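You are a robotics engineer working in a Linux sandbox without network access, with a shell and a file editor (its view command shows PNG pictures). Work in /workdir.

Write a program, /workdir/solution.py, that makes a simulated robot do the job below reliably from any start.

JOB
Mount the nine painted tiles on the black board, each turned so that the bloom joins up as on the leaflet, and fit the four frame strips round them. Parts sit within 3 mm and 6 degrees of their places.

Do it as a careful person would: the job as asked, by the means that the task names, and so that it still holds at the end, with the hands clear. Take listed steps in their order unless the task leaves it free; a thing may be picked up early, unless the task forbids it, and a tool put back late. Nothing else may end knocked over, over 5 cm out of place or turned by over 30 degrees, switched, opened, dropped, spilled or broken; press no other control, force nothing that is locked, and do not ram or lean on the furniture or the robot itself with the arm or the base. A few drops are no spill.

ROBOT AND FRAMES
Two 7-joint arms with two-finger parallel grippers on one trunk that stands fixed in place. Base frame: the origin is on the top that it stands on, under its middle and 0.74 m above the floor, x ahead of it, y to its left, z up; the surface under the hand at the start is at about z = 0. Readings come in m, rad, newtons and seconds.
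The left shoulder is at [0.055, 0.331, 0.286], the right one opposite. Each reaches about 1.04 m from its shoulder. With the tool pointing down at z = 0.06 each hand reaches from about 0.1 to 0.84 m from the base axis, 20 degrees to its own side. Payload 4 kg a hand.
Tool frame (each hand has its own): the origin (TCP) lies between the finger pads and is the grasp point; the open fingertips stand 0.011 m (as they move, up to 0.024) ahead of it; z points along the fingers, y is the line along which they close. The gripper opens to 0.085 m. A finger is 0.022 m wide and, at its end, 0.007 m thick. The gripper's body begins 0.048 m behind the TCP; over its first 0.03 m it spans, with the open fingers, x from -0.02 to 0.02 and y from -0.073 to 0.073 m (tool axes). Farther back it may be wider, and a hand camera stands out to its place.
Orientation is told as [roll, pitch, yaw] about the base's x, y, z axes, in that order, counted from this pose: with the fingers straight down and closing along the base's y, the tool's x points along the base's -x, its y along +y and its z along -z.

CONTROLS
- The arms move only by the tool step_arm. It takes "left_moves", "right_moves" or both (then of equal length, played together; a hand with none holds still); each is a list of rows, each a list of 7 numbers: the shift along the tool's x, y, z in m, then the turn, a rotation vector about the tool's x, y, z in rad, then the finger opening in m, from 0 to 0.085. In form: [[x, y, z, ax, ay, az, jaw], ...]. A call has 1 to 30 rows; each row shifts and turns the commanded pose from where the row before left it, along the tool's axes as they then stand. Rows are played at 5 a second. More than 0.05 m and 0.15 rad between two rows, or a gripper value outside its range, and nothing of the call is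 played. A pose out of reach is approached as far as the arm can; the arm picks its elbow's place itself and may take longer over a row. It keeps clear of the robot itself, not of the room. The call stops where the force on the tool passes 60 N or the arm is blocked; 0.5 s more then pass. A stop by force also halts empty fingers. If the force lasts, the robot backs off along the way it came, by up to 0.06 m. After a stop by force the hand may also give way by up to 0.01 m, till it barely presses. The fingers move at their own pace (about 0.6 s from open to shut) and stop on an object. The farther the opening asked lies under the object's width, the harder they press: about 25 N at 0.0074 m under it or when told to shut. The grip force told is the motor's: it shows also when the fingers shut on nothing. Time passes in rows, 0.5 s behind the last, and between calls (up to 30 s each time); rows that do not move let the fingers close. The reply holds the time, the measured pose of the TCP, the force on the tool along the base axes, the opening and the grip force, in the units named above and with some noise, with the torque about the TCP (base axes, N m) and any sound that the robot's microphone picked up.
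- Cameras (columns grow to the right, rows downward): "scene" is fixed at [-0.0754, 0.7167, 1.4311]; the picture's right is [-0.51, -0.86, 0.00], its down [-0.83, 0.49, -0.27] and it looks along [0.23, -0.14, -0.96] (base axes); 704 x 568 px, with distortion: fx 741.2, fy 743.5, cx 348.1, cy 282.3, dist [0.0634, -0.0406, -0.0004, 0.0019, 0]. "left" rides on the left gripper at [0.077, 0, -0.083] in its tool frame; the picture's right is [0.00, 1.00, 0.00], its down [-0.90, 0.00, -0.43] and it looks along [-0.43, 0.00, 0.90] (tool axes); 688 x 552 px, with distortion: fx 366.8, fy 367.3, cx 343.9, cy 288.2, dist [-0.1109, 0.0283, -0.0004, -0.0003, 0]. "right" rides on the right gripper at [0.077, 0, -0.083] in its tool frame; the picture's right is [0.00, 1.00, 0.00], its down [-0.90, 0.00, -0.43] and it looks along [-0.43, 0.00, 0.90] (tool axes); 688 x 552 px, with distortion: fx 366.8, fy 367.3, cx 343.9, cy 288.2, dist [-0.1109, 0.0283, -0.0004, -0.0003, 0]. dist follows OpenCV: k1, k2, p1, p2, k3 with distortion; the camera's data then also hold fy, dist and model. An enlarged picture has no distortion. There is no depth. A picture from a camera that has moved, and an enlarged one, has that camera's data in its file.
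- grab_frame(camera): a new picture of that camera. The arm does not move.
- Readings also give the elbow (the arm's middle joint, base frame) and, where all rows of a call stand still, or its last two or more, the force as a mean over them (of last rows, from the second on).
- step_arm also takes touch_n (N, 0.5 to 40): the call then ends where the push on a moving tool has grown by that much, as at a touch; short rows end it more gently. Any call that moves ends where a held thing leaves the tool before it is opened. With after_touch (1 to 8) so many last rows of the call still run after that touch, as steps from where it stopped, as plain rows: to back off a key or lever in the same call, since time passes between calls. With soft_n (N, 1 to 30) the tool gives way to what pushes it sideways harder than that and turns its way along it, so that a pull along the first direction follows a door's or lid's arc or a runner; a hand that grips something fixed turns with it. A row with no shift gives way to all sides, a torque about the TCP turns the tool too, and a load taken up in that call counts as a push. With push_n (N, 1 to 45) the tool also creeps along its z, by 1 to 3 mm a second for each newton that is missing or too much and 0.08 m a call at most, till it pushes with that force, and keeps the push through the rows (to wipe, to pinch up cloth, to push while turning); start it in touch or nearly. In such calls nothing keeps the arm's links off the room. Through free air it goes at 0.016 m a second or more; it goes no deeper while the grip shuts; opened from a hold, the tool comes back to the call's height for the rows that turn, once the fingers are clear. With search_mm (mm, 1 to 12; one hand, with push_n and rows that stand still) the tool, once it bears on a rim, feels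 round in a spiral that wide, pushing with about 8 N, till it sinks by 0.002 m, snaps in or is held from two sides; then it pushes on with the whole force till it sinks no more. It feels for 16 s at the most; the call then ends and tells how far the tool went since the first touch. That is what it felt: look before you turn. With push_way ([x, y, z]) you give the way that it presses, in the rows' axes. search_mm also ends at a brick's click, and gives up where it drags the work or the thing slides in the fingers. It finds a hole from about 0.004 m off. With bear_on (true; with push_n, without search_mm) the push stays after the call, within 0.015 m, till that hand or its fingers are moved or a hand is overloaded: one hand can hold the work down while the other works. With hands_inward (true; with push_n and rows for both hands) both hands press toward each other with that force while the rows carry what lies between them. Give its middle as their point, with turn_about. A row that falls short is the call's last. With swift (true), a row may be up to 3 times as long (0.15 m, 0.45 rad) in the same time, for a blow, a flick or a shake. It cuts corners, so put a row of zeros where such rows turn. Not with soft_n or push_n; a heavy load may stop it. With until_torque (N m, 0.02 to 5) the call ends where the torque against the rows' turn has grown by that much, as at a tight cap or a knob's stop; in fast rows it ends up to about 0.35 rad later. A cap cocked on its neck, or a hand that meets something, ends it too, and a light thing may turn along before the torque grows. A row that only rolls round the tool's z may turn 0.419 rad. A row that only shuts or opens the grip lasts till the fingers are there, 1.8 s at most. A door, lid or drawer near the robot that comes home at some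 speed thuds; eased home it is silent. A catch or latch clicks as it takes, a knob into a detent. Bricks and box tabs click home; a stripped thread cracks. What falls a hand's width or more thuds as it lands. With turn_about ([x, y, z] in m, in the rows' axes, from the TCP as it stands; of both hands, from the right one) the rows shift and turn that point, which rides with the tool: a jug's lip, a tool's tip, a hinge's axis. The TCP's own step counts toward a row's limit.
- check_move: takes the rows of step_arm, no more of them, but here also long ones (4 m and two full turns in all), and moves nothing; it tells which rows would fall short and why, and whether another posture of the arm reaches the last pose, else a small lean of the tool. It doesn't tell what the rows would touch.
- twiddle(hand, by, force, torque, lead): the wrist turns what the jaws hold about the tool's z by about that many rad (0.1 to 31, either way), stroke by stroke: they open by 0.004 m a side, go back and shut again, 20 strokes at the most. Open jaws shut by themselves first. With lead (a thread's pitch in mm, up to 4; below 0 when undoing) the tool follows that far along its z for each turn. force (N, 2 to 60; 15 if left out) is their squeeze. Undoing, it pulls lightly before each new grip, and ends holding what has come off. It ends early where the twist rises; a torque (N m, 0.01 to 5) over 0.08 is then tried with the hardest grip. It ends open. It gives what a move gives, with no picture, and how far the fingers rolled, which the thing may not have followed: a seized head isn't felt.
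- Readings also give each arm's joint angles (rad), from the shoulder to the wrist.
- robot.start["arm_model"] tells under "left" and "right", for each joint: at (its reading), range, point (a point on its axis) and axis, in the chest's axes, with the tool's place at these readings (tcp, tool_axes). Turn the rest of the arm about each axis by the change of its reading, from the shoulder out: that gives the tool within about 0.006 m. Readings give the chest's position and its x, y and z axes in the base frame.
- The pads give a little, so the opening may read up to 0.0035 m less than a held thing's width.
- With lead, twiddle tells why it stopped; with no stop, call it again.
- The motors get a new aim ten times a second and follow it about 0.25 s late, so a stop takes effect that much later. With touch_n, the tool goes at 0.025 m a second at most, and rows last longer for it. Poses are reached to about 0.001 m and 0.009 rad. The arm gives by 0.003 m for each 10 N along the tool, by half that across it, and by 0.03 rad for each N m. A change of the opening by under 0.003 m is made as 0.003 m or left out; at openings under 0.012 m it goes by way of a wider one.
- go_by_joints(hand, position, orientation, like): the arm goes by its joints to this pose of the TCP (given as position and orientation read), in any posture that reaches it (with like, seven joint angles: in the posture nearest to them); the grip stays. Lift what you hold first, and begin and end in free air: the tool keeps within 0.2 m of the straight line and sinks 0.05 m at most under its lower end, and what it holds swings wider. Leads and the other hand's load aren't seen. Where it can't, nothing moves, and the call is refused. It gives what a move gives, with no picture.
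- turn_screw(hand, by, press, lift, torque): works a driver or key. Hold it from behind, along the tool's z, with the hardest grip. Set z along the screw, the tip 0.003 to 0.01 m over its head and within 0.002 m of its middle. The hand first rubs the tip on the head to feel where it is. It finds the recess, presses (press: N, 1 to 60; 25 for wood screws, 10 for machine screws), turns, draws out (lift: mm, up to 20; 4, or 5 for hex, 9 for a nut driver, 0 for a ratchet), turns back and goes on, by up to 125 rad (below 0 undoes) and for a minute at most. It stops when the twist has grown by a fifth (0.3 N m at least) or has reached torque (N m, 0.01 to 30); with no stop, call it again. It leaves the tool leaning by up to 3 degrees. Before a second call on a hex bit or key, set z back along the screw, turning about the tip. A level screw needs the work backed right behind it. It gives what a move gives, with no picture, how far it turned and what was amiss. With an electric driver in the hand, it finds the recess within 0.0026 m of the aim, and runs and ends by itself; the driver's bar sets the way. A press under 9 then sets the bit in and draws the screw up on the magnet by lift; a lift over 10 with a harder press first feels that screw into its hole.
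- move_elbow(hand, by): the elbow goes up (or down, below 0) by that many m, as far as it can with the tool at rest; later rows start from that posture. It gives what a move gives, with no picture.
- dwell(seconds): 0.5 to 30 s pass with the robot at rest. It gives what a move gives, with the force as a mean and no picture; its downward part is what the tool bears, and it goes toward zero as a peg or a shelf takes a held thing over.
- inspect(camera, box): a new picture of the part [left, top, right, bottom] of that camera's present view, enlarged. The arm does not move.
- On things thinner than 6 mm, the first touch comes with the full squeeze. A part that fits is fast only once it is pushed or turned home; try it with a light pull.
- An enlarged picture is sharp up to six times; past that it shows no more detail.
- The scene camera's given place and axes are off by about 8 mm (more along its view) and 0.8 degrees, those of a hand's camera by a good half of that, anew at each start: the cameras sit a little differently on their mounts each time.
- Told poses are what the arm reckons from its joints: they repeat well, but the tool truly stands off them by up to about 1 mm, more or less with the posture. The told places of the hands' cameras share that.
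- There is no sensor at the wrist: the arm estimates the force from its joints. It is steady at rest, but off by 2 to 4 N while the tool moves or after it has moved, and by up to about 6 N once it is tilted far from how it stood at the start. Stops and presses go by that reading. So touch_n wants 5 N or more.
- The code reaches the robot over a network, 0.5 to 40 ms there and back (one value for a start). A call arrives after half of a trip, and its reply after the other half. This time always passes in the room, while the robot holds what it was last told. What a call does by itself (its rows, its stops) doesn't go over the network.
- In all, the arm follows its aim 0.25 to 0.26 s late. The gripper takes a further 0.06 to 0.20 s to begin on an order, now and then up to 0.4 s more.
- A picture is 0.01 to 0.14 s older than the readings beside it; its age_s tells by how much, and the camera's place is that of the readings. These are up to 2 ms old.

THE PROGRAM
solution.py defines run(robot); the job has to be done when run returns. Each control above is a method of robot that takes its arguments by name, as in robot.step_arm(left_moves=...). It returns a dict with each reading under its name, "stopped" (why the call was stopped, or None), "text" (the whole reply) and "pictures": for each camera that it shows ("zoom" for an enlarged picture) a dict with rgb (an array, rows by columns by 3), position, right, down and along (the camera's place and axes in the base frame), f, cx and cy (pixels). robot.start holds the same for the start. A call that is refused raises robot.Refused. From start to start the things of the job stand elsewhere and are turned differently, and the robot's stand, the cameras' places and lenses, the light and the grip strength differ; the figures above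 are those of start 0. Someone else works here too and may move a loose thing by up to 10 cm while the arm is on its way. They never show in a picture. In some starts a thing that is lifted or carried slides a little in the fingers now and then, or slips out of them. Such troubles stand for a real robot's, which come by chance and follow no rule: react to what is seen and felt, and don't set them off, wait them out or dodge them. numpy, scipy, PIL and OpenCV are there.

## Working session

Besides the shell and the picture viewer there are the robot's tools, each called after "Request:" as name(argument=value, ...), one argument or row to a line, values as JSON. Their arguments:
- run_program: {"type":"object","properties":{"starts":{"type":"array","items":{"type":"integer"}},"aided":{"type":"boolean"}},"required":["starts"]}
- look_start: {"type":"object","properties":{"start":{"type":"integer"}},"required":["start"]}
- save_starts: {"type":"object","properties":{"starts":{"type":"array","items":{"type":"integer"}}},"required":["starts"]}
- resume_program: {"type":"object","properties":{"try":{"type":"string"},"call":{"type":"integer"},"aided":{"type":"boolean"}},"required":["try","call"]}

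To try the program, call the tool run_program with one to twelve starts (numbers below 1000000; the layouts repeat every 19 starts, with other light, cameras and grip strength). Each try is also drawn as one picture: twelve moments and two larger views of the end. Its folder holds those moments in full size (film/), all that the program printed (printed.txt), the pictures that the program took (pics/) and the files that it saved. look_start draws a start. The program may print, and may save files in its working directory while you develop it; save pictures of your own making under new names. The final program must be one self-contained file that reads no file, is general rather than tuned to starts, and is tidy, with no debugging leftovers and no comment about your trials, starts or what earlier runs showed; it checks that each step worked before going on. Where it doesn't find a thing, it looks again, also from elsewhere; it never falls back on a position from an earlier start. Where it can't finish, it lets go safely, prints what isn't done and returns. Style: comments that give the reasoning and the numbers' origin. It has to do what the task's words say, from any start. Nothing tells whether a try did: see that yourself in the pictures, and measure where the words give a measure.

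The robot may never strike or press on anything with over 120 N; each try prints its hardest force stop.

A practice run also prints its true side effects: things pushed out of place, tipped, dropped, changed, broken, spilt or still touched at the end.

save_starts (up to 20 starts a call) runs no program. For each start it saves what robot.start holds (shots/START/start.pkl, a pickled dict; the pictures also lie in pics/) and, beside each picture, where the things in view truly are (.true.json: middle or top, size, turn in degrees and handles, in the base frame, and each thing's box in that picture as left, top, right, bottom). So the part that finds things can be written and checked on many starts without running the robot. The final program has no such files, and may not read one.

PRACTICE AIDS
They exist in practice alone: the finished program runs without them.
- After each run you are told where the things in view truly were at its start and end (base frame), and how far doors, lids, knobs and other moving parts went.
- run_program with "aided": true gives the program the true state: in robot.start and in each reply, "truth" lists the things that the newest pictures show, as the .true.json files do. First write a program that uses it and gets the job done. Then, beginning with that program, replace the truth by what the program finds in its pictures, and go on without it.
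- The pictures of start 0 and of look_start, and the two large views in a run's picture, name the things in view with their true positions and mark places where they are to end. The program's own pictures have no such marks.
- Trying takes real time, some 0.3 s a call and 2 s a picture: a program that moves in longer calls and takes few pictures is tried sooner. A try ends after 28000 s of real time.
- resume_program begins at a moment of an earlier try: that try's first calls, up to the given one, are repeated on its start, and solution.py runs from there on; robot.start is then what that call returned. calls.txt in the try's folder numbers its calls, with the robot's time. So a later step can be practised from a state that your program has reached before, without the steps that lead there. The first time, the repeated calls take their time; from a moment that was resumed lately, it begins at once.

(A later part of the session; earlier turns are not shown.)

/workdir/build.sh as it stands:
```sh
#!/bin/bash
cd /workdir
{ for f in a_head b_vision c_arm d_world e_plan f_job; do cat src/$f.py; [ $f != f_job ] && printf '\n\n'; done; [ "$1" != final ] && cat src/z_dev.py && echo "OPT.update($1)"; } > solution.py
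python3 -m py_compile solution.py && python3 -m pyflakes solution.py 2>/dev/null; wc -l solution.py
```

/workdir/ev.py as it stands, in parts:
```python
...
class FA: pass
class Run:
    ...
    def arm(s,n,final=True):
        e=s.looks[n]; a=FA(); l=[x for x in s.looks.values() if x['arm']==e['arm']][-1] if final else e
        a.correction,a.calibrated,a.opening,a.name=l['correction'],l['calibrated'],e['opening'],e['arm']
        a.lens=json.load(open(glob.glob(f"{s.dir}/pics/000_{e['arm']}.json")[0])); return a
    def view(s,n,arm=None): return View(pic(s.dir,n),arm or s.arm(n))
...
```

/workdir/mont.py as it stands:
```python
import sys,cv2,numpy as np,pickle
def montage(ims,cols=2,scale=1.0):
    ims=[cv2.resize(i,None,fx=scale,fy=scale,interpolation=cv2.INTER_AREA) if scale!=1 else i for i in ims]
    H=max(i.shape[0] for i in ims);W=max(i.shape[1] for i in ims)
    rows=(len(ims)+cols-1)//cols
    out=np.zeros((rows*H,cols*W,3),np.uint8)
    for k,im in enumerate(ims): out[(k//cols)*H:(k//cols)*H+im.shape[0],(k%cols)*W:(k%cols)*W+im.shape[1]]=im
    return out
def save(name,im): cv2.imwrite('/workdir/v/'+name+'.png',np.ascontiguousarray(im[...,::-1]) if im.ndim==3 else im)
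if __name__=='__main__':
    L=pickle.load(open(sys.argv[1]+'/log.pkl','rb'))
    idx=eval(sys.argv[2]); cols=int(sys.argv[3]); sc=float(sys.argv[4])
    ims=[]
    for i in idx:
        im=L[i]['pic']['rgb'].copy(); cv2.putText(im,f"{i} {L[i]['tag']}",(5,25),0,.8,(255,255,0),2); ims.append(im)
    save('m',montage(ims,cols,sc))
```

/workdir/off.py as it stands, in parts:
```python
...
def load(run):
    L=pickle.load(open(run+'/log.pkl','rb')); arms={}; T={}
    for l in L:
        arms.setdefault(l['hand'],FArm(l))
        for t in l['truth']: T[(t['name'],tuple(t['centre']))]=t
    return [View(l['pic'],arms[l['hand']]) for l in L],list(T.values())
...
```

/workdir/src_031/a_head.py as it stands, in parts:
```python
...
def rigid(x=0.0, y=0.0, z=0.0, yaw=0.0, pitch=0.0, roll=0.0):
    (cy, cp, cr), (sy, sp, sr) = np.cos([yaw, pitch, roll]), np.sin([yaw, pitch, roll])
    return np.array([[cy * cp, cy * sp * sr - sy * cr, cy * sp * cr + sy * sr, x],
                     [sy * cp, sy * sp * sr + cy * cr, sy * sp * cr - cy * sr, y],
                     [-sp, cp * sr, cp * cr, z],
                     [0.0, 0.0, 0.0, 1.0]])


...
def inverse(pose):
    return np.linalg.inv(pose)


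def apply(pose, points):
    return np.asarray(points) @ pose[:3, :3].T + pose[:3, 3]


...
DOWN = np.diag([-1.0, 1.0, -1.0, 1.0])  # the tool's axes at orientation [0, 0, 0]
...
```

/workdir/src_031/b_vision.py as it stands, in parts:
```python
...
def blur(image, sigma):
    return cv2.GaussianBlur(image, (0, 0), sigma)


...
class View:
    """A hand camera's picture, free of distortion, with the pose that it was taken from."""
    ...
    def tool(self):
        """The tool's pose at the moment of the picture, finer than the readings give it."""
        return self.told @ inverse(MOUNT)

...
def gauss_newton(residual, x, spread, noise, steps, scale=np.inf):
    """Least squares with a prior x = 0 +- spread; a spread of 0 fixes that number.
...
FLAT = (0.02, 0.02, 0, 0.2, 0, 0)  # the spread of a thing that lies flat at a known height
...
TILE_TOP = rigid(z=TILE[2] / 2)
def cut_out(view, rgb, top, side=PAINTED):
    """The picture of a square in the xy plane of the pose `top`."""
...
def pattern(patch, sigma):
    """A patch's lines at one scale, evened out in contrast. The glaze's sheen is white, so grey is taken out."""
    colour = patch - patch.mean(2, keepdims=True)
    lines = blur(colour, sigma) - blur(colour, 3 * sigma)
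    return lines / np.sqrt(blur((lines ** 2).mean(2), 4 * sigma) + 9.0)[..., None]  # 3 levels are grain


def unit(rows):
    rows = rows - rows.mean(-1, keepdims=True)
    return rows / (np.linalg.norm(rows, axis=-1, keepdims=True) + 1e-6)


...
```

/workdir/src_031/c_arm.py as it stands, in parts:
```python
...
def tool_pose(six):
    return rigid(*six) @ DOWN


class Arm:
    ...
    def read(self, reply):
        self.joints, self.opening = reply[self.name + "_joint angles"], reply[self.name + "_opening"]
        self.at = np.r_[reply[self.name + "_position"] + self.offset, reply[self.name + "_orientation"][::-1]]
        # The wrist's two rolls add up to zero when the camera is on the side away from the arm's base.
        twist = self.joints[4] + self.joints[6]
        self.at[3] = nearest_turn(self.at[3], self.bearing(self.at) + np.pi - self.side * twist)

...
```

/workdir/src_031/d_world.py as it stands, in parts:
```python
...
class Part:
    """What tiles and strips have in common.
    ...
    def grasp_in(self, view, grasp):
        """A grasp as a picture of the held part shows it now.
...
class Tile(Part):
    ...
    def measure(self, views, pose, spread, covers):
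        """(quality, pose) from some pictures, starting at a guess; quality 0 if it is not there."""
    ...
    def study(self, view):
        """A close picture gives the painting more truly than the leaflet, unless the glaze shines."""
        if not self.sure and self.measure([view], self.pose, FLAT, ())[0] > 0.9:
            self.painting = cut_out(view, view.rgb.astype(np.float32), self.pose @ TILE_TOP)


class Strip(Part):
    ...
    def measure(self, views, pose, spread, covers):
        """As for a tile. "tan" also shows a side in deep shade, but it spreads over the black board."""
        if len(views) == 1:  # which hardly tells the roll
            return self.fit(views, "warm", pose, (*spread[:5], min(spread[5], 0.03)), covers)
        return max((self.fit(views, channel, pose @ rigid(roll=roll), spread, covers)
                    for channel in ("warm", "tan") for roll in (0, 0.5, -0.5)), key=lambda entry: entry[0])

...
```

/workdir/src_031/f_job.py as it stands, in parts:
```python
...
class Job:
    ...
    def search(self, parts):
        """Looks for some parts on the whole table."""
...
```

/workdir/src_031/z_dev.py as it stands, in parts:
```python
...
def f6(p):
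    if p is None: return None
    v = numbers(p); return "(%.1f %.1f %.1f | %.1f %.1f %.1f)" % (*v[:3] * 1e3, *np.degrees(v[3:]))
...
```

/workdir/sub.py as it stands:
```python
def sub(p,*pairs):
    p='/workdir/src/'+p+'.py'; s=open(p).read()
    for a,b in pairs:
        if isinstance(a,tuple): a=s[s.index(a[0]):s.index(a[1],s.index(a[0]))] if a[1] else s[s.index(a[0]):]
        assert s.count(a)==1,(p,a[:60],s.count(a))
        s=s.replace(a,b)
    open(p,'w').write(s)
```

```bash
cd /workdir && for d in runs/032*; do echo $d $(grep -c touch $d/dev.txt) touches $(grep -c FEEL $d/dev.txt) feels $(grep -c check: $d/dev.txt) checks; done; for d in runs/032_start293 runs/032_start295; do echo == $d; grep -B4 -A7 -E "touch" $d/dev.txt | cut -d']' -f2- | cut -c1-150 | head -40; done
```

```text
runs/032_start287 0 touches 0 feels 0 checks
runs/032_start288 1 touches 1 feels 0 checks
runs/032_start291 0 touches 0 feels 0 checks
runs/032_start292 0 touches 0 feels 0 checks
runs/032_start293 1 touches 1 feels 0 checks
runs/032_start295 1 touches 1 feels 0 checks
== runs/032_start293
   lower -0.3 -0.4 0.6|2 2 -2 > 0.2 0.0 -0.6|2 0 -4 
   inhand (185.1 -20.6 54.7 | 172.9 -3.3 -0.5) true(190 -21 58 | 174 t0) g (-1.8 0.1 22.2 | 0.7 3.5 0.3) m0.84
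   inhand (455.4 69.6 59.6 | -89.1 1.5 0.2) true(456 72 61 | -88 t3) g (-0.4 -0.1 19.9 | 0.8 1.9 0.4) m0.97
   board True (388.9 -1.9 0.2 | -89.2 -0.0 0.0) true(389 -1 18 | -89 t0) [39, 100, 73]/[43, 132, 86]
   lower 0.5 -0.3 0.1|0 2 -2 > 0.3 -0.9 4.1|-2 0 -4 touch
   inhand (454.0 64.3 28.6 | -89.2 0.4 -0.1) true(455 66 29 | -88 t2) g (-0.2 -0.1 19.6 | 0.8 1.6 0.5) m0.97
   FEEL None
   inhand (453.5 67.4 22.8 | -90.1 -1.0 -0.1) true(454 70 24 | -89 t1) g (-0.2 -0.1 19.8 | 0.8 2.4 0.6) m0.97
   board True (389.2 1.0 0.2 | -88.8 -0.0 0.0) true(390 2 18 | -89 t0) [122, 172, 99]/[128, 198, 136]
   track green True 0 (453.7 68.7 23.2 | -89.3 -0.0 0.0) true(454 70 23 | -89 t0) m1.00
   SEAT green True ['(-0.4 -0.1 0.0 | -0.5 -0.0 0.0)']
 PLAN yellow True left (0.0 0.0 19.8 | 180.0 -0.0 0.0) 0.070 0 (455.2 2.4 23.2 | -88.8 -0.0 0.0) lift [0. 0.]
== runs/032_start295
   lower 0.4 -0.1 0.1|0 -4 0 > 0.1 0.4 -0.1|0 -2 0 
   inhand (136.0 179.2 51.0 | 115.6 -7.3 -0.5) true(140 173 58 | 116 t0) g (-2.6 -0.8 26.8 | 1.0 7.1 0.6) m0.88
   inhand (263.0 143.4 61.8 | -91.7 5.6 -0.6) true(264 145 63 | -91 t7) g (-0.1 -0.4 21.0 | 0.6 1.6 0.8) m0.97
   board True (325.4 69.3 -0.3 | -92.1 -0.0 0.0) true(326 69 18 | 178 t0) [40, 66, 87]/[53, 81, 127]
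   lower -0.3 0.2 -0.2|-3 0 -1 > -0.1 -0.1 5.3|-3 0 -1 touch
   inhand (261.6 137.6 29.4 | -92.2 -1.0 -0.0) true(262 139 30 | -92 t1) g (0.4 -0.4 20.5 | 0.6 2.6 0.8) m0.98
   FEEL None
   inhand (261.8 133.5 21.7 | -91.8 -1.4 -0.2) true(262 135 23 | -91 t0) g (-0.4 -0.4 19.4 | 0.5 3.1 0.8) m0.98
   board True (326.0 67.1 -0.3 | -91.8 -0.0 0.0) true(327 67 18 | 178 t0) [124, 80, 107]/[127, 86, 131]
   track blue True 0 (261.5 134.4 22.7 | -91.6 -0.0 0.0) true(263 135 23 | -92 t0) m1.00
   SEAT blue True ['(0.8 -0.6 -0.0 | 0.2 -0.0 0.0)']
 PLAN purple True left (0.0 0.0 19.8 | 0.0 -0.0 0.0) 0.070 0 (260.0 69.3 22.7 | -91.8 -0.0 0.0) lift [0. 0.]
```

```bash
cd /workdir && grep -h inhand runs/032*/dev.txt | grep " m0\.[0-8]" | wc -l;  grep -h inhand runs/032*/dev.txt | grep " m[01]" | wc -l; grep -H inhand runs/032*/dev.txt | grep -E " m0\.([0-8]|9[0-2])" | sed 's/runs.032_start//; s/.dev.txt//' | cut -c1-150 | head -20; cat t26.py | head -20
```

```text
19
166
287:[135 p35 192s]   inhand (355.3 516.5 58.2 | 107.3 -0.1 -0.2) true(355 515 58 | 107 t0) g (0.7 -0.0 19.3 | 0.0 0.1 0.1) m0.79
287:[137 p36 196s]   inhand (414.5 51.6 56.3 | -91.5 -0.9 0.2) true(414 52 57 | -91 t0) g (0.1 -0.0 20.3 | 0.0 1.0 0.2) m0.92
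287:[144 p37 199s]   inhand (413.8 51.0 21.3 | -91.3 -1.7 0.2) true(414 53 24 | -91 t1) g (-0.8 -0.0 21.9 | 0.3 2.5 0.3) m0.91
287:[183 p45 223s]   inhand (497.1 477.2 57.9 | 31.1 0.5 1.6) true(497 477 58 | 31 t0) g (0.1 0.1 19.2 | 89.7 1.6 -0.4) m0.81
287:[245 p56 266s]   inhand (345.2 -10.8 55.5 | -91.3 0.3 0.1) true(347 -11 56 | -92 t0) g (-0.2 4.2 25.9 | -90.3 -14.6 0.3) m0.84
287:[252 p57 270s]   inhand (343.9 -12.4 24.1 | -91.5 -0.2 0.1) true(345 -12 24 | -92 t0) g (-0.3 3.9 25.7 | -90.1 -14.7 0.2) m0.83
287:[268 p60 279s]   inhand (203.8 342.1 55.9 | 111.5 0.2 0.5) true(206 342 57 | 112 t0) g (-0.1 -0.7 21.3 | 90.0 0.3 -0.0) m0.92
288:[114 p30 174s]   inhand (348.1 278.8 46.8 | 95.4 -11.4 -0.6) true(349 269 57 | 97 t0) g (-2.9 -0.0 31.1 | 1.3 11.5 0.8) m0.76
288:[167 p42 214s]   inhand (433.6 -76.0 57.1 | -89.9 -0.4 0.1) true(434 -76 57 | -90 t1) g (0.1 0.4 19.7 | 179.8 0.5 0.0) m0.89
288:[174 p43 218s]   inhand (433.1 -75.2 23.6 | -89.9 0.3 0.3) true(434 -76 23 | -90 t0) g (0.1 0.4 19.7 | 179.8 0.4 0.2) m0.88
288:[224 p52 251s]   inhand (366.5 -10.8 57.0 | -90.3 0.3 0.2) true(367 -11 57 | -90 t0) g (-0.1 -0.6 19.0 | -90.0 0.1 0.3) m0.88
288:[231 p53 254s]   inhand (366.7 -9.9 28.6 | -89.9 0.2 0.3) true(367 -10 28 | -90 t0) g (-0.1 -0.7 18.9 | -90.0 -0.0 0.3) m0.86
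291:[135 p35 201s]   inhand (425.2 368.2 58.5 | 64.1 0.8 0.0) true(425 369 58 | 64 t0) g (0.7 0.2 18.1 | 0.1 -0.9 -0.0) m0.90
291:[138 p36 206s]   inhand (468.3 -73.4 55.4 | -92.9 -0.6 0.2) true(468 -73 55 | -93 t1) g (0.0 0.1 19.0 | 0.2 -0.2 0.0) m0.92
291:[145 p37 210s]   inhand (467.2 -72.6 23.5 | -93.0 -0.1 0.0) true(467 -72 23 | -93 t0) g (0.1 0.1 18.9 | 0.2 -0.2 0.2) m0.92
291:[167 p40 225s]   inhand (164.9 290.6 56.3 | -144.3 0.2 0.1) true(165 289 57 | -144 t0) g (-0.1 13.2 20.3 | -89.7 -0.0 0.5) m0.78
291:[169 p41 228s]   inhand (463.6 -137.9 56.5 | -92.6 -0.1 0.1) true(464 -139 57 | -92 t0) g (0.2 13.1 20.2 | -89.9 -0.3 0.4) m0.87
291:[176 p42 232s]   inhand (462.9 -136.5 27.3 | -92.8 -0.1 -0.3) true(463 -138 28 | -93 t0) g (0.2 13.1 20.2 | -90.0 -0.2 0.4) m0.85
291:[193 p46 243s]   inhand (404.4 -2.2 57.5 | -92.6 -0.5 0.6) true(403 -3 56 | -93 t1) g (0.1 -1.2 18.4 | -90.2 -1.6 -0.3) m0.92
291:[200 p47 247s]   inhand (405.0 -1.9 25.4 | -92.8 -0.2 0.5) true(403 -3 24 | -93 t1) g (0.1 -1.3 18.1 | -90.2 -1.9 -0.3) m0.90
from t9 import *
r=Run(sys.argv[1]); ims=[]
for p in map(int,sys.argv[2:]):
    v=r.view(p); q=min(k for k in r.looks if k>p) if p<max(r.looks) else p; w=world_at(r,q)
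    im=draw(v,[apply(o.pose,o.body) for o in w.others() if o.place is None]); cv2.putText(im,str(p),(50,70),0,1,(255,255,0),2)
    ims.append(cv2.resize(im[40:-40,40:-40],(620,497),interpolation=cv2.INTER_AREA))
while len(ims)%2: ims.append(ims[0]*0)
save('m',np.vstack([np.hstack(ims[i:i+2]) for i in range(0,len(ims),2)]))
```

```bash
cd /workdir && grep -E "inhand.*m0.84|inhand.*m0.88" runs/032_start29[35]/dev.txt | head -4 | cut -c1-60; cat > t33.py <<'E'
from ev import *
import sys
ims=[]
for a in sys.argv[1:]:
    k,p=a.split(':'); r=Run(k)
    for q in (int(p)-1,int(p),int(p)+1):
        v=r.view(q); ims.append(cv2.resize(v.rgb[190:-40,190:-190],(400,414),interpolation=cv2.INTER_AREA))
save('m',np.vstack([np.hstack(ims[i:i+3]) for i in range(0,len(ims),3)]))
E
python3 t33.py 032_start288:30 $(for s in 293 295; do echo 032_start$s:$(grep -E "inhand \((185.1|136.0)" runs/032_start$s/dev.txt | sed 's/^\[[0-9]* p\([0-9]*\).*/\1/'); done)
```

```text
runs/032_start293/dev.txt:[110 p30 174s]   inhand (185.1 -20
runs/032_start295/dev.txt:[284 p63 306s]   inhand (136.0 179
```

View /workdir/v/m.png

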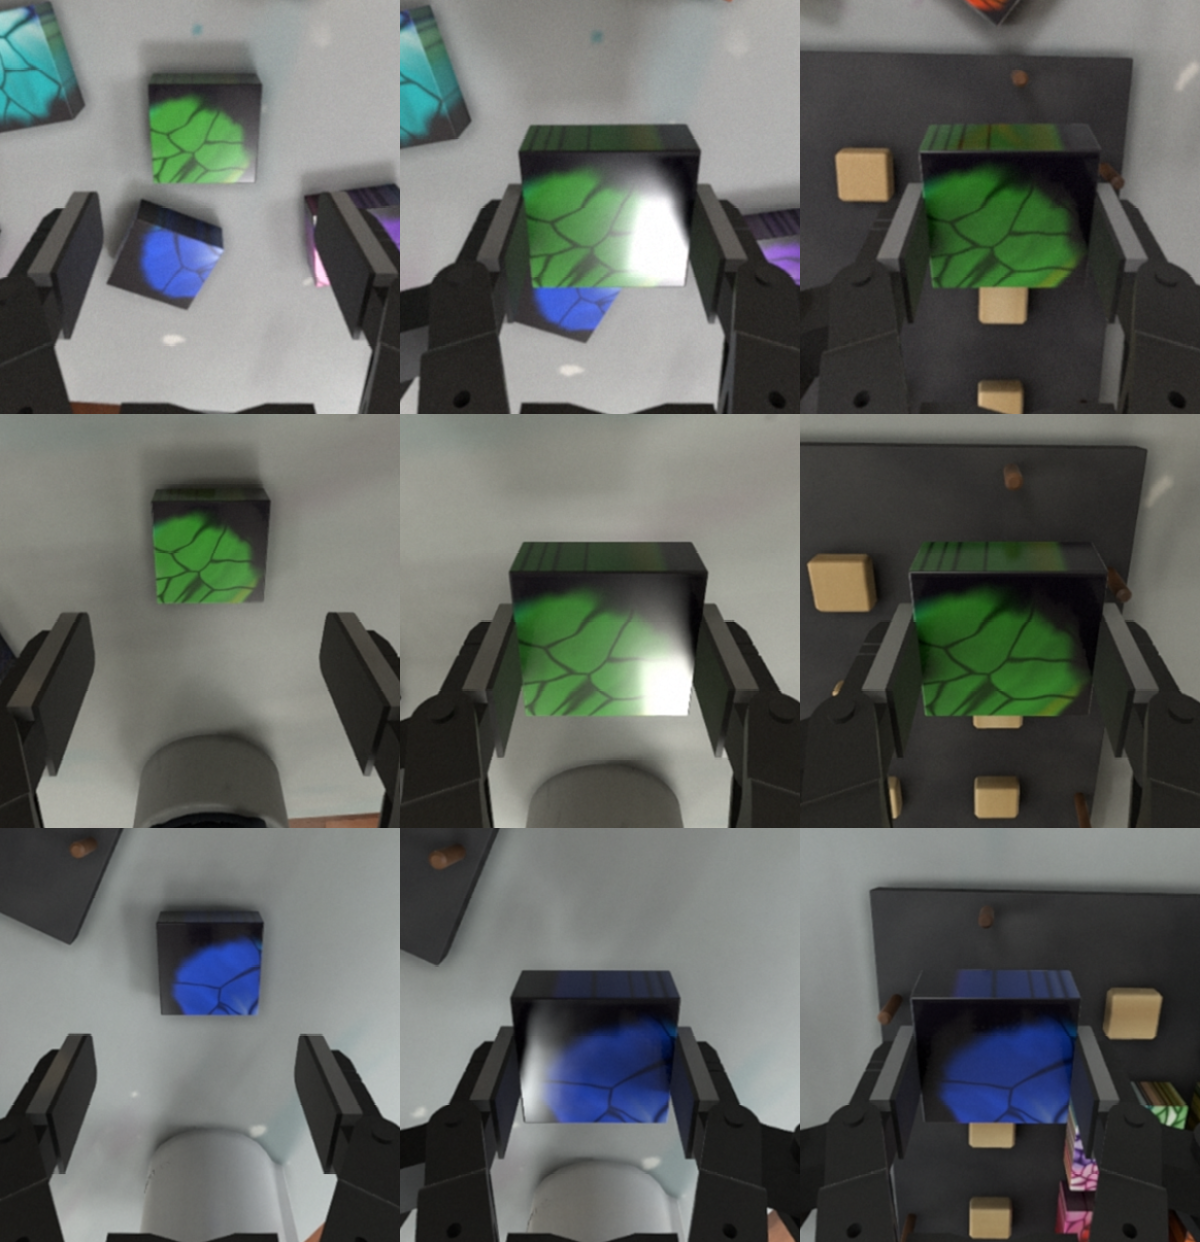

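```bash
cd /workdir && cat > t34.py <<'E'
# in-hand: true change of the part in the tool frame between consecutive in-hand looks
from ev import *
import re,sys
COL = "green yellow orange teal white red blue purple pink".split()
out=[]
for d in sorted(sum((glob.glob('runs/'+k+'*') for k in sys.argv[1:]),[])):
    if not os.path.exists(d+'/ev.pkl'): continue
    r=Run(d[5:]); cur=None; prev=None
    for l in open(d+'/dev.txt'):
        m=re.search(r'PLAN (\w+) (\w+) (left|right)',l)
        if m: cur=m[1]; prev=None
        m=re.match(r'\[\d+ p(\d+) \d+s\]   inhand',l)
        if m and int(m[1]) in r.looks:
            e=r.looks[int(m[1])]
            c=[t for t in e['truth'] or [] if cur.rstrip('1234') in t['name']]
            if not c: continue
            t=min(c,key=lambda t:np.linalg.norm(np.array(t['centre'])-e['at'][:3]))
            p=apply(inverse(tool_pose(e['at'])),t['centre'])*1e3
            if prev is not None and prev[2]==0:
                dd=p-prev[0]
                if np.linalg.norm(dd)>2.2: out.append((d[5:],m[1],cur,np.round(dd,1),prev[1],t['tilt']))
                else: out.append(None)
            prev=(p,t['tilt'],0 if prev is None else 1)
print(len(out),sum(o is not None for o in out))
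for o in out:
    if o: print(*o)
E
python3 t34.py 016 018 020 028 030 031 032 | head -40; python3 - <<'E'
import pickle
e=[e for e in pickle.load(open('/workdir/runs/032_start295/ev.pkl','rb')) if e['truth']][5]; print(e['truth'][0])
E
```

```text
348 52
016_start193 31 green [ 0.7 -0.6  4.3] 0 5
016_start193 36 yellow [0.7 0.5 7.6] 0 1
016_start193 55 white [-0.7 -1.7  4.3] 0 1
016_start193 65 blue [-0.1  0.4  6.3] 0 0
016_start193 70 purple [-1.6 -0.6  5.7] 0 1
016_start193 80 yellow [-0.1  0.9  3.5] 0 1
016_start193 126 strip4 [-0.2  2.2  2.6] 0 2
016_start199 96 strip4 [-2.2 -0.9  0.5] 0 0
016_start202 42 teal [ 0.3 -0.1  2.3] 0 0
016_start202 55 blue [-3.1  1.3  0.2] 0 1
016_start202 76 blue [ 2.8 -1.2 -0.6] 0 1
016_start202 95 strip2 [ 2.5 -0.7  2.2] 0 0
016_start202 105 strip4 [-2.7  1.3  0.1] 0 0
018_start218 31 green [-0.4  2.7 -0.1] 0 2
018_start218 36 yellow [-2.   1.  -0.2] 0 1
018_start218 46 teal [ 0.2 -2.4 -0.6] 0 0
018_start222 31 green [-0.3  0.5  4.7] 0 2
018_start222 36 yellow [0.3 0.4 6.3] 0 1
018_start222 116 strip3 [1.4 1.7 0.3] 0 0
020_start212 36 yellow [ 2.5  0.8 -0. ] 0 0
020_start212 66 purple [-1.9 -1.1  0.5] 0 0
020_start221 47 orange [ 1.  -0.   4.1] 0 0
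020_start221 67 blue [ 2.1 -0.4  0.4] 0 0
020_start221 87 green [-2.4  1.1  3.5] 0 4
020_start221 111 strip4 [-2.4  0.2  1.6] 0 3
020_start224 63 red [-1.9  1.4  0.1] 0 1
020_start224 103 strip4 [-0.1 -2.3  1.1] 0 1
020_start226 99 strip4 [-0.5  2.4 -0.1] 0 0
028_start245 57 teal [-0.8  0.3  3.9] 0 2
028_start245 82 yellow [-2.  -0.5  2.8] 180 89
028_start248 39 green [2.8 1.1 5. ] 31 1
028_start248 59 yellow [ 0.9 -2.2 -0.1] 0 1
030_start253 78 white [2.7 0.6 5.9] 31 1
030_start253 103 yellow [ 0.1 -0.4  6.3] 0 2
030_start253 153 strip4 [1.4 0.  1.9] 0 0
030_start256 86 white [-1.7  1.   4.8] 0 2
030_start256 132 strip1 [ 0.2 -0.6  3.1] 0 0
030_start256 150 strip2 [-2.5  0.5  0.5] 14 0
030_start256 155 strip3 [-0.5  2.3  0.2] 0 1
{'name': 'black mounting board', 'centre': [0.326, 0.069, 0.018], 'size': [0.244, 0.244, 0.035], 'yaw': 178.0, 'tilt': 0, 'foot_top_z': [0.0, 0.035]}
```

```bash
cd /workdir && cat > t35.py <<'E'
# offline: in-hand tile fits under variants
from ev import *
import re,sys
COL = "green yellow orange teal white red blue purple pink".split()
cases=[]
for d in sorted(sum((glob.glob('runs/'+k+'*') for k in sys.argv[1:]),[])):
    r=Run(d[5:]); cur=None; seq=None
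    def P(s): v=np.array(s.replace('|','').split(),float); return rigid(*v[:3]/1e3,*np.radians(v[3:]))
    for l in open(d+'/dev.txt'):
        m=re.search(r'PLAN (\w+) True (left|right) \(([^)]*)\) \S+ (\w+)',l)
        if m: cur=m[1]; seq=None; g=P(m[3])@DOWN; ok=m[4]!='None' and cur in COL; continue
        if 'TROUBLE' in l: seq=None; cur=None
        m=re.match(r'\[\d+ p(\d+) \d+s\]   track (\w+) True 0 \(([^)]*)\)',l)
        if m and m[2]==cur and seq is None and ok: seq=[(int(m[1]),P(m[3]))]
        m=re.match(r'\[\d+ p(\d+) \d+s\]   inhand',l)
        if m and seq and len(seq)<3:
            seq.append(int(m[1]))
            if len(seq)==3:
                t=[t for t in r.looks[seq[2]]['truth'] if cur in t['name']]
                if t: cases.append(dict(key=d[9:]+cur,paint=r.paintings[COL.index(cur)],pose=seq[0][1],views=[r.view(seq[0][0]),r.view(seq[1]),r.view(seq[2])],g=g,t=t[0]))
for c in cases:
    for v in c['views']: v.rgb=v.rgb[:470].copy(); v.free=v.free[:470].copy()
pickle.dump([{**c,'views':[v.__dict__|{'arm':v.arm.__dict__} for v in c['views']]} for c in cases],open('/tmp/ih.pkl','wb')); print(len(cases))
E
python3 t35.py 032 031 030
cat > t36.py <<'E'
from ev import *
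import sys
def mk(d):
    v=View.__new__(View); v.__dict__=dict(d); a=FA(); a.__dict__=d['arm']; v.arm=a; return v
C=pickle.load(open('/tmp/ih.pkl','rb'))
for c in C: c['views']=[mk(d) for d in c['views']]
def test(name,study=True,first=True):
    E=[]
    for c in C:
        t=Tile('t',[],pose=c['pose'],painting=c['paint']); v0,v1,v2=c['views']
        if study: t.study(v0)
        g=t.grasp_in(v1,c['g']) if first else c['g']
        g=t.grasp_in(v2,g); p=v2.tool@inverse(g)
        e=v2.tool[:3,:3].T@(p[:3,3]-c['t']['centre'])*1e3
        E.append((*e,np.degrees(np.arccos(p[2,2]))-c['t']['tilt']))
    E=np.array(E); w=np.argsort(-abs(E[:,0]))[:4]
    print(name.ljust(16),'mean',E.mean(0).round(2),'sd',E.std(0).round(2),'|x|>1.5:',(abs(E[:,0])>1.5).sum(),[(C[i]['key'][5:],round(float(E[i,0]),1)) for i in w],flush=True)
if __name__=='__main__':
    test('now'); test('no study',study=False); test('no first',first=False)
E
time python3 t36.py
```

```text
85
now              mean [-3.65  2.91 -3.12  1.98] sd [37.97 27.34 24.91  4.11] |x|>1.5: 31 [('259orange', -351.2), ('293yellow', 5.6), ('266yellow', 5.3), ('267yellow', 4.6)]
no study         mean [-3.44  2.9  -3.5   1.98] sd [37.99 27.34 24.86  4.  ] |x|>1.5: 25 [('259orange', -351.2), ('292teal', 6.1), ('293yellow', 5.1), ('293teal', 4.6)]
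no first         mean [-3.88  2.89 -2.93  1.82] sd [37.93 27.34 24.91  3.95] |x|>1.5: 24 [('259orange', -351.2), ('267yellow', 4.6), ('256purple', 4.4), ('291yellow', 3.9)]
real	0m41.912s
user	0m41.879s
sys	0m0.224s
```

```bash
cd /workdir && grep -A5 "PLAN yellow" runs/032_start293/dev.txt | cut -c1-150; python3 - <<'E'
from t36 import *
c=[c for c in C if c['key'].endswith('293yellow')][0]
t=Tile('t',[],pose=c['pose'],painting=c['paint']); v0,v1,v2=c['views']
print(f6(t.pose),t.measure([v0],t.pose,FLAT,())[0]); t.study(v0)
for v in (v1,v2):
    g=t.grasp_in(v,c['g']); print(f6(g@DOWN),f6(v.tool@inverse(g)), t.measure([v],v.tool@inverse(g),FLAT,())[0])
print(c['t'])
E
```

```text
[130 p34 196s] PLAN yellow True left (0.0 0.0 19.8 | 180.0 -0.0 0.0) 0.070 0 (455.2 2.4 23.2 | -88.8 -0.0 0.0) lift [0. 0.]
[132 p35 198s]   track yellow True 0 (416.5 313.2 10.0 | 1.6 -0.0 0.0) true(416 315 10 | 2 t0) m0.97
[132 p35 198s]   track teal False 0 (526.0 322.0 10.0 | -115.4 -0.0 0.0) true(526 322 10 | -116 t0) m0.97
[132 p35 198s]   track purple True 0 (464.1 419.2 10.0 | 11.4 -0.0 0.0) true(464 420 10 | 11 t0) m0.96
[137 p35 200s]   lower 0.1 0.6 -0.3|-2 0 2 > 0.4 -0.1 0.2|-2 -2 2 
[140 p36 202s]   inhand (416.2 312.7 57.8 | 1.4 -0.2 0.3) true(416 314 57 | 2 t0) g (0.3 0.3 19.1 | -179.9 -0.1 0.4) m0.94
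(416.5 313.2 10.0 | 1.6 -0.0 0.0) 0.9683234
(-2.3 0.2 15.7 | -179.8 -3.7 0.3) (419.7 312.9 61.5 | 1.3 -3.8 0.2) 0.8055334
(-2.3 0.1 15.7 | -179.8 -2.6 0.5) (455.4 -1.4 60.8 | -88.9 -2.3 0.1) 0.7999104
{'name': 'yellow bloom tile', 'centre': [0.455, 0.002, 0.056], 'size': [0.052, 0.052, 0.02], 'yaw': -89.0, 'tilt': 1, 'foot_top_z': [0.046, 0.066]}
```

```bash
cd /workdir && sed -i 's/:470/:540/g' t35.py && sed -i "s/if t: cases/if t and np.linalg.norm(np.array(t[0]['centre'])-r.looks[seq[2]]['at'][:3])<.06 and t[0]['tilt']<20: cases/" t35.py && python3 t35.py 032 031 030 && cat > t37.py <<'E'
import t36,ev
from t36 import *
test('now'); test('no study',study=False); test('no first',first=False)
def make(noise=0.05,mask=True,lvl=215,sig=(3.0,1.5,0.8),grow=5):
    def fit_painting(views, painting, pose, spread):
        images, x = [view.rgb.astype(np.float32) for view in views], np.zeros(6)
        def patches(x): return [cut_out(view, rgb, pose @ TILE_TOP @ rigid(*x)) for view, rgb in zip(views, images)]
        for sigma in sig:
            wanted = pattern(painting, sigma)
            ws=[1-blur(cv2.dilate(np.float32(p.min(2)>lvl),np.ones((grow,grow))),2*sigma)[...,None]*mask for p in patches(x)]
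            def misses(x,ws):
                return np.concatenate([unit((pattern(p, sigma)*w).ravel()) - unit((wanted*w).ravel()) for p,w in zip(patches(x),ws)])
            x = gauss_newton(lambda x:misses(x,ws), x, spread, noise, 5)
        return pose @ TILE_TOP @ rigid(*x) @ inverse(TILE_TOP), 1 - (misses(x,[1]*len(views)) ** 2).sum() / (2 * len(views))
    ev.fit_painting=fit_painting
make(); test('mask')
make(lvl=180,grow=7); test('mask180')
make(noise=0.15); test('mask n.15')
make(noise=0.015); test('mask n.015')
make(sig=(3,1.5,.8,.5)); test('mask fine')
E
python3 t37.py
```

```text
84
now              mean [-0.6  -0.07  0.32 -0.13] sd [0.9  0.59 0.96 1.01] |x|>1.5: 17 [('266blue', -2.7), ('287red', -2.5), ('293green', -2.5), ('293blue', -2.2)]
no study         mean [-0.3  -0.09 -0.08  0.01] sd [0.85 0.58 0.83 1.01] |x|>1.5: 7 [('287red', -3.0), ('293green', -2.8), ('267teal', -2.0), ('253red', -1.8)]
no first         mean [-0.48 -0.08  0.2  -0.08] sd [0.81 0.58 0.83 0.8 ] |x|>1.5: 7 [('287red', -2.7), ('266blue', -2.1), ('293blue', -1.9), ('295orange', -1.9)]
mask             mean [-0.64 -0.08  0.35 -0.11] sd [0.92 0.59 0.97 0.94] |x|>1.5: 16 [('287red', -4.2), ('266blue', -2.7), ('295orange', -2.3), ('293green', -2.3)]
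mask180          mean [-0.68 -0.08  0.39 -0.1 ] sd [1.03 0.59 1.1  1.06] |x|>1.5: 16 [('287red', -5.3), ('295blue', -2.9), ('287yellow', -2.8), ('266blue', -2.7)]
mask n.15        mean [-0.42 -0.08  0.14 -0.25] sd [0.68 0.58 0.71 0.73] |x|>1.5: 7 [('293green', -2.0), ('287yellow', -1.8), ('295blue', -1.8), ('293blue', -1.8)]
mask n.015       mean [-0.74 -0.08  0.44  0.08] sd [1.05 0.6  1.08 1.07] |x|>1.5: 19 [('287red', -3.2), ('295blue', -2.9), ('259teal', -2.7), ('288blue', -2.7)]
mask fine        mean [-0.55 -0.08  0.25 -0.15] sd [0.82 0.59 0.89 0.84] |x|>1.5: 10 [('287red', -2.6), ('295blue', -2.3), ('287yellow', -2.1), ('293green', -2.0)]
```

```bash
cd /workdir && python3 - <<'E'
exec(open('t37.py').read().replace("test('now'); test('no study',study=False); test('no first',first=False)","").split("make(); test")[0])
def gi(tilt):
    def grasp_in(self, view, grasp):
        across = abs(grasp[1, 1]) > 0.5
        spread = (0.01, 0.001, 0.01, 0.01, tilt, 0.01) if across else (0.001, 0.01, 0.01, 0.01, 0.01, tilt)
        for down, along in itertools.product((0, 0.005, 0.01), (0, 0.006, -0.006)):
            guess = rigid(z=-down) @ view.tool @ rigid(along) @ inverse(grasp)
            quality, pose = self.measure([view], guess, spread, ())
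            if quality:
                Q.append(quality); return inverse(pose) @ view.tool
        Q.append(0); return grasp
    Part.grasp_in=grasp_in
for mask in (False,True):
  for tilt in (.2,.04,.02):
    for study in (False,True):
        if mask and study: continue
        Q=[]; make(mask=mask); gi(tilt); test(f'm{mask:d} t{tilt} s{study:d}',study=study); print('     q',np.percentile(Q,[0,2,10,50]).round(2))
E
```

```text
m0 t0.2 s0       mean [-0.3  -0.09 -0.08  0.01] sd [0.85 0.58 0.83 1.01] |x|>1.5: 7 [('287red', -3.0), ('293green', -2.8), ('267teal', -2.0), ('253red', -1.8)]
     q [0.   0.78 0.89 0.95]
m0 t0.2 s1       mean [-0.6  -0.07  0.32 -0.13] sd [0.9  0.59 0.96 1.01] |x|>1.5: 17 [('266blue', -2.7), ('287red', -2.5), ('293green', -2.5), ('293blue', -2.2)]
     q [0.   0.78 0.89 0.96]
m0 t0.04 s0      mean [-0.07 -0.09 -0.28 -0.19] sd [0.7  0.59 0.67 0.69] |x|>1.5: 3 [('287red', -3.1), ('293green', -1.9), ('256blue', 1.6), ('267blue', 1.2)]
     q [0.   0.81 0.89 0.95]
m0 t0.04 s1      mean [-0.36 -0.07  0.1  -0.26] sd [0.69 0.59 0.68 0.72] |x|>1.5: 5 [('295blue', -2.0), ('293green', -1.9), ('287red', -1.8), ('266blue', -1.7)]
     q [0.   0.8  0.89 0.97]
m0 t0.02 s0      mean [ 0.05 -0.09 -0.39 -0.21] sd [0.68 0.59 0.65 0.65] |x|>1.5: 2 [('287red', -3.0), ('256blue', 1.6), ('293green', -1.5), ('267blue', 1.2)]
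     q [0.   0.81 0.89 0.95]
m0 t0.02 s1      mean [-0.26 -0.07  0.   -0.25] sd [0.64 0.59 0.62 0.67] |x|>1.5: 2 [('287red', -2.1), ('293green', -1.6), ('293white', -1.4), ('293blue', -1.4)]
     q [0.   0.8  0.89 0.97]
m1 t0.2 s0       mean [-0.33 -0.09 -0.05 -0.  ] sd [0.88 0.59 0.9  0.94] |x|>1.5: 5 [('287red', -5.1), ('293green', -2.1), ('267teal', -2.0), ('295orange', -1.5)]
     q [0.   0.81 0.89 0.95]
m1 t0.04 s0      mean [-0.13 -0.09 -0.22 -0.15] sd [0.87 0.59 0.92 0.7 ] |x|>1.5: 3 [('287red', -5.8), ('293green', -1.7), ('256blue', 1.6), ('267blue', 1.2)]
     q [0.   0.81 0.89 0.95]
m1 t0.02 s0      mean [ 0.05 -0.09 -0.39 -0.17] sd [0.75 0.59 0.73 0.66] |x|>1.5: 2 [('287red', -4.0), ('256blue', 1.6), ('293green', -1.4), ('267blue', 1.2)]
     q [0.   0.81 0.89 0.95]
```

```bash
cd /workdir && python3 - <<'E'
from sub import sub
sub('d_world',(("\n    def study(self, view):","\n\nclass Strip"),""),
("""        Between the pads a part can only slide, and turn about the line along which they close.
""","""        Between the pads a part can only slide, and turn by some degrees about the line along which they close.
"""),
("(0.01, 0.001, 0.01, 0.01, 0.2, 0.01) if across else (0.001, 0.01, 0.01, 0.01, 0.01, 0.2)","(0.01, 0.001, 0.01, 0.01, 0.05, 0.01) if across else (0.001, 0.01, 0.01, 0.01, 0.01, 0.05)"))
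sub('f_job',("""        if part.is_tile:
            part.study(view)
""",""))
E
grep -n "study" src/*.py; sed -n '/def measure(self, views, pose, spread, covers)/,/^class Strip/p' src/d_world.py | head -22; ./build.sh
```

```text
    def measure(self, views, pose, spread, covers):
        """(quality, pose) from some pictures, starting at a guess; quality 0 if it is not there."""
        if self.toppled:
            outlines = [(name, [apply(self.face, square(side, 0))])
                        for name, side in (("light wood", TILE[0]), ("socket", SOCKET))]
            pose, seen, fits = fit_pose(views, outlines, pose, spread, WIDE, covers)
            match = np.prod(fits / np.maximum(seen, (20, 10)))
            return match * (match > 0.8), pose  # other wood reaches 0.7
        pose, match = fit_painting(views, self.painting, pose, spread)
        # Other things match by up to 0.4. The finest lines are lost from afar, and between pictures.
        close = len(views) == 1 and apart(views[0].pose, pose)[0] < 0.35
        return match * (match > (0.7 if close else 0.55)), pose


class Strip(Part):
    def measure(self, views, pose, spread, covers):
        """As for a tile. "tan" also shows a side in deep shade, but it spreads over the black board."""
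        if len(views) == 1:  # which hardly tells the roll
            return self.fit(views, "warm", pose, (*spread[:5], min(spread[5], 0.03)), covers)
        return max((self.fit(views, channel, pose @ rigid(roll=roll), spread, covers)
                    for channel in ("warm", "tan") for roll in (0, 0.5, -0.5)), key=lambda entry: entry[0])

1889 solution.py
```

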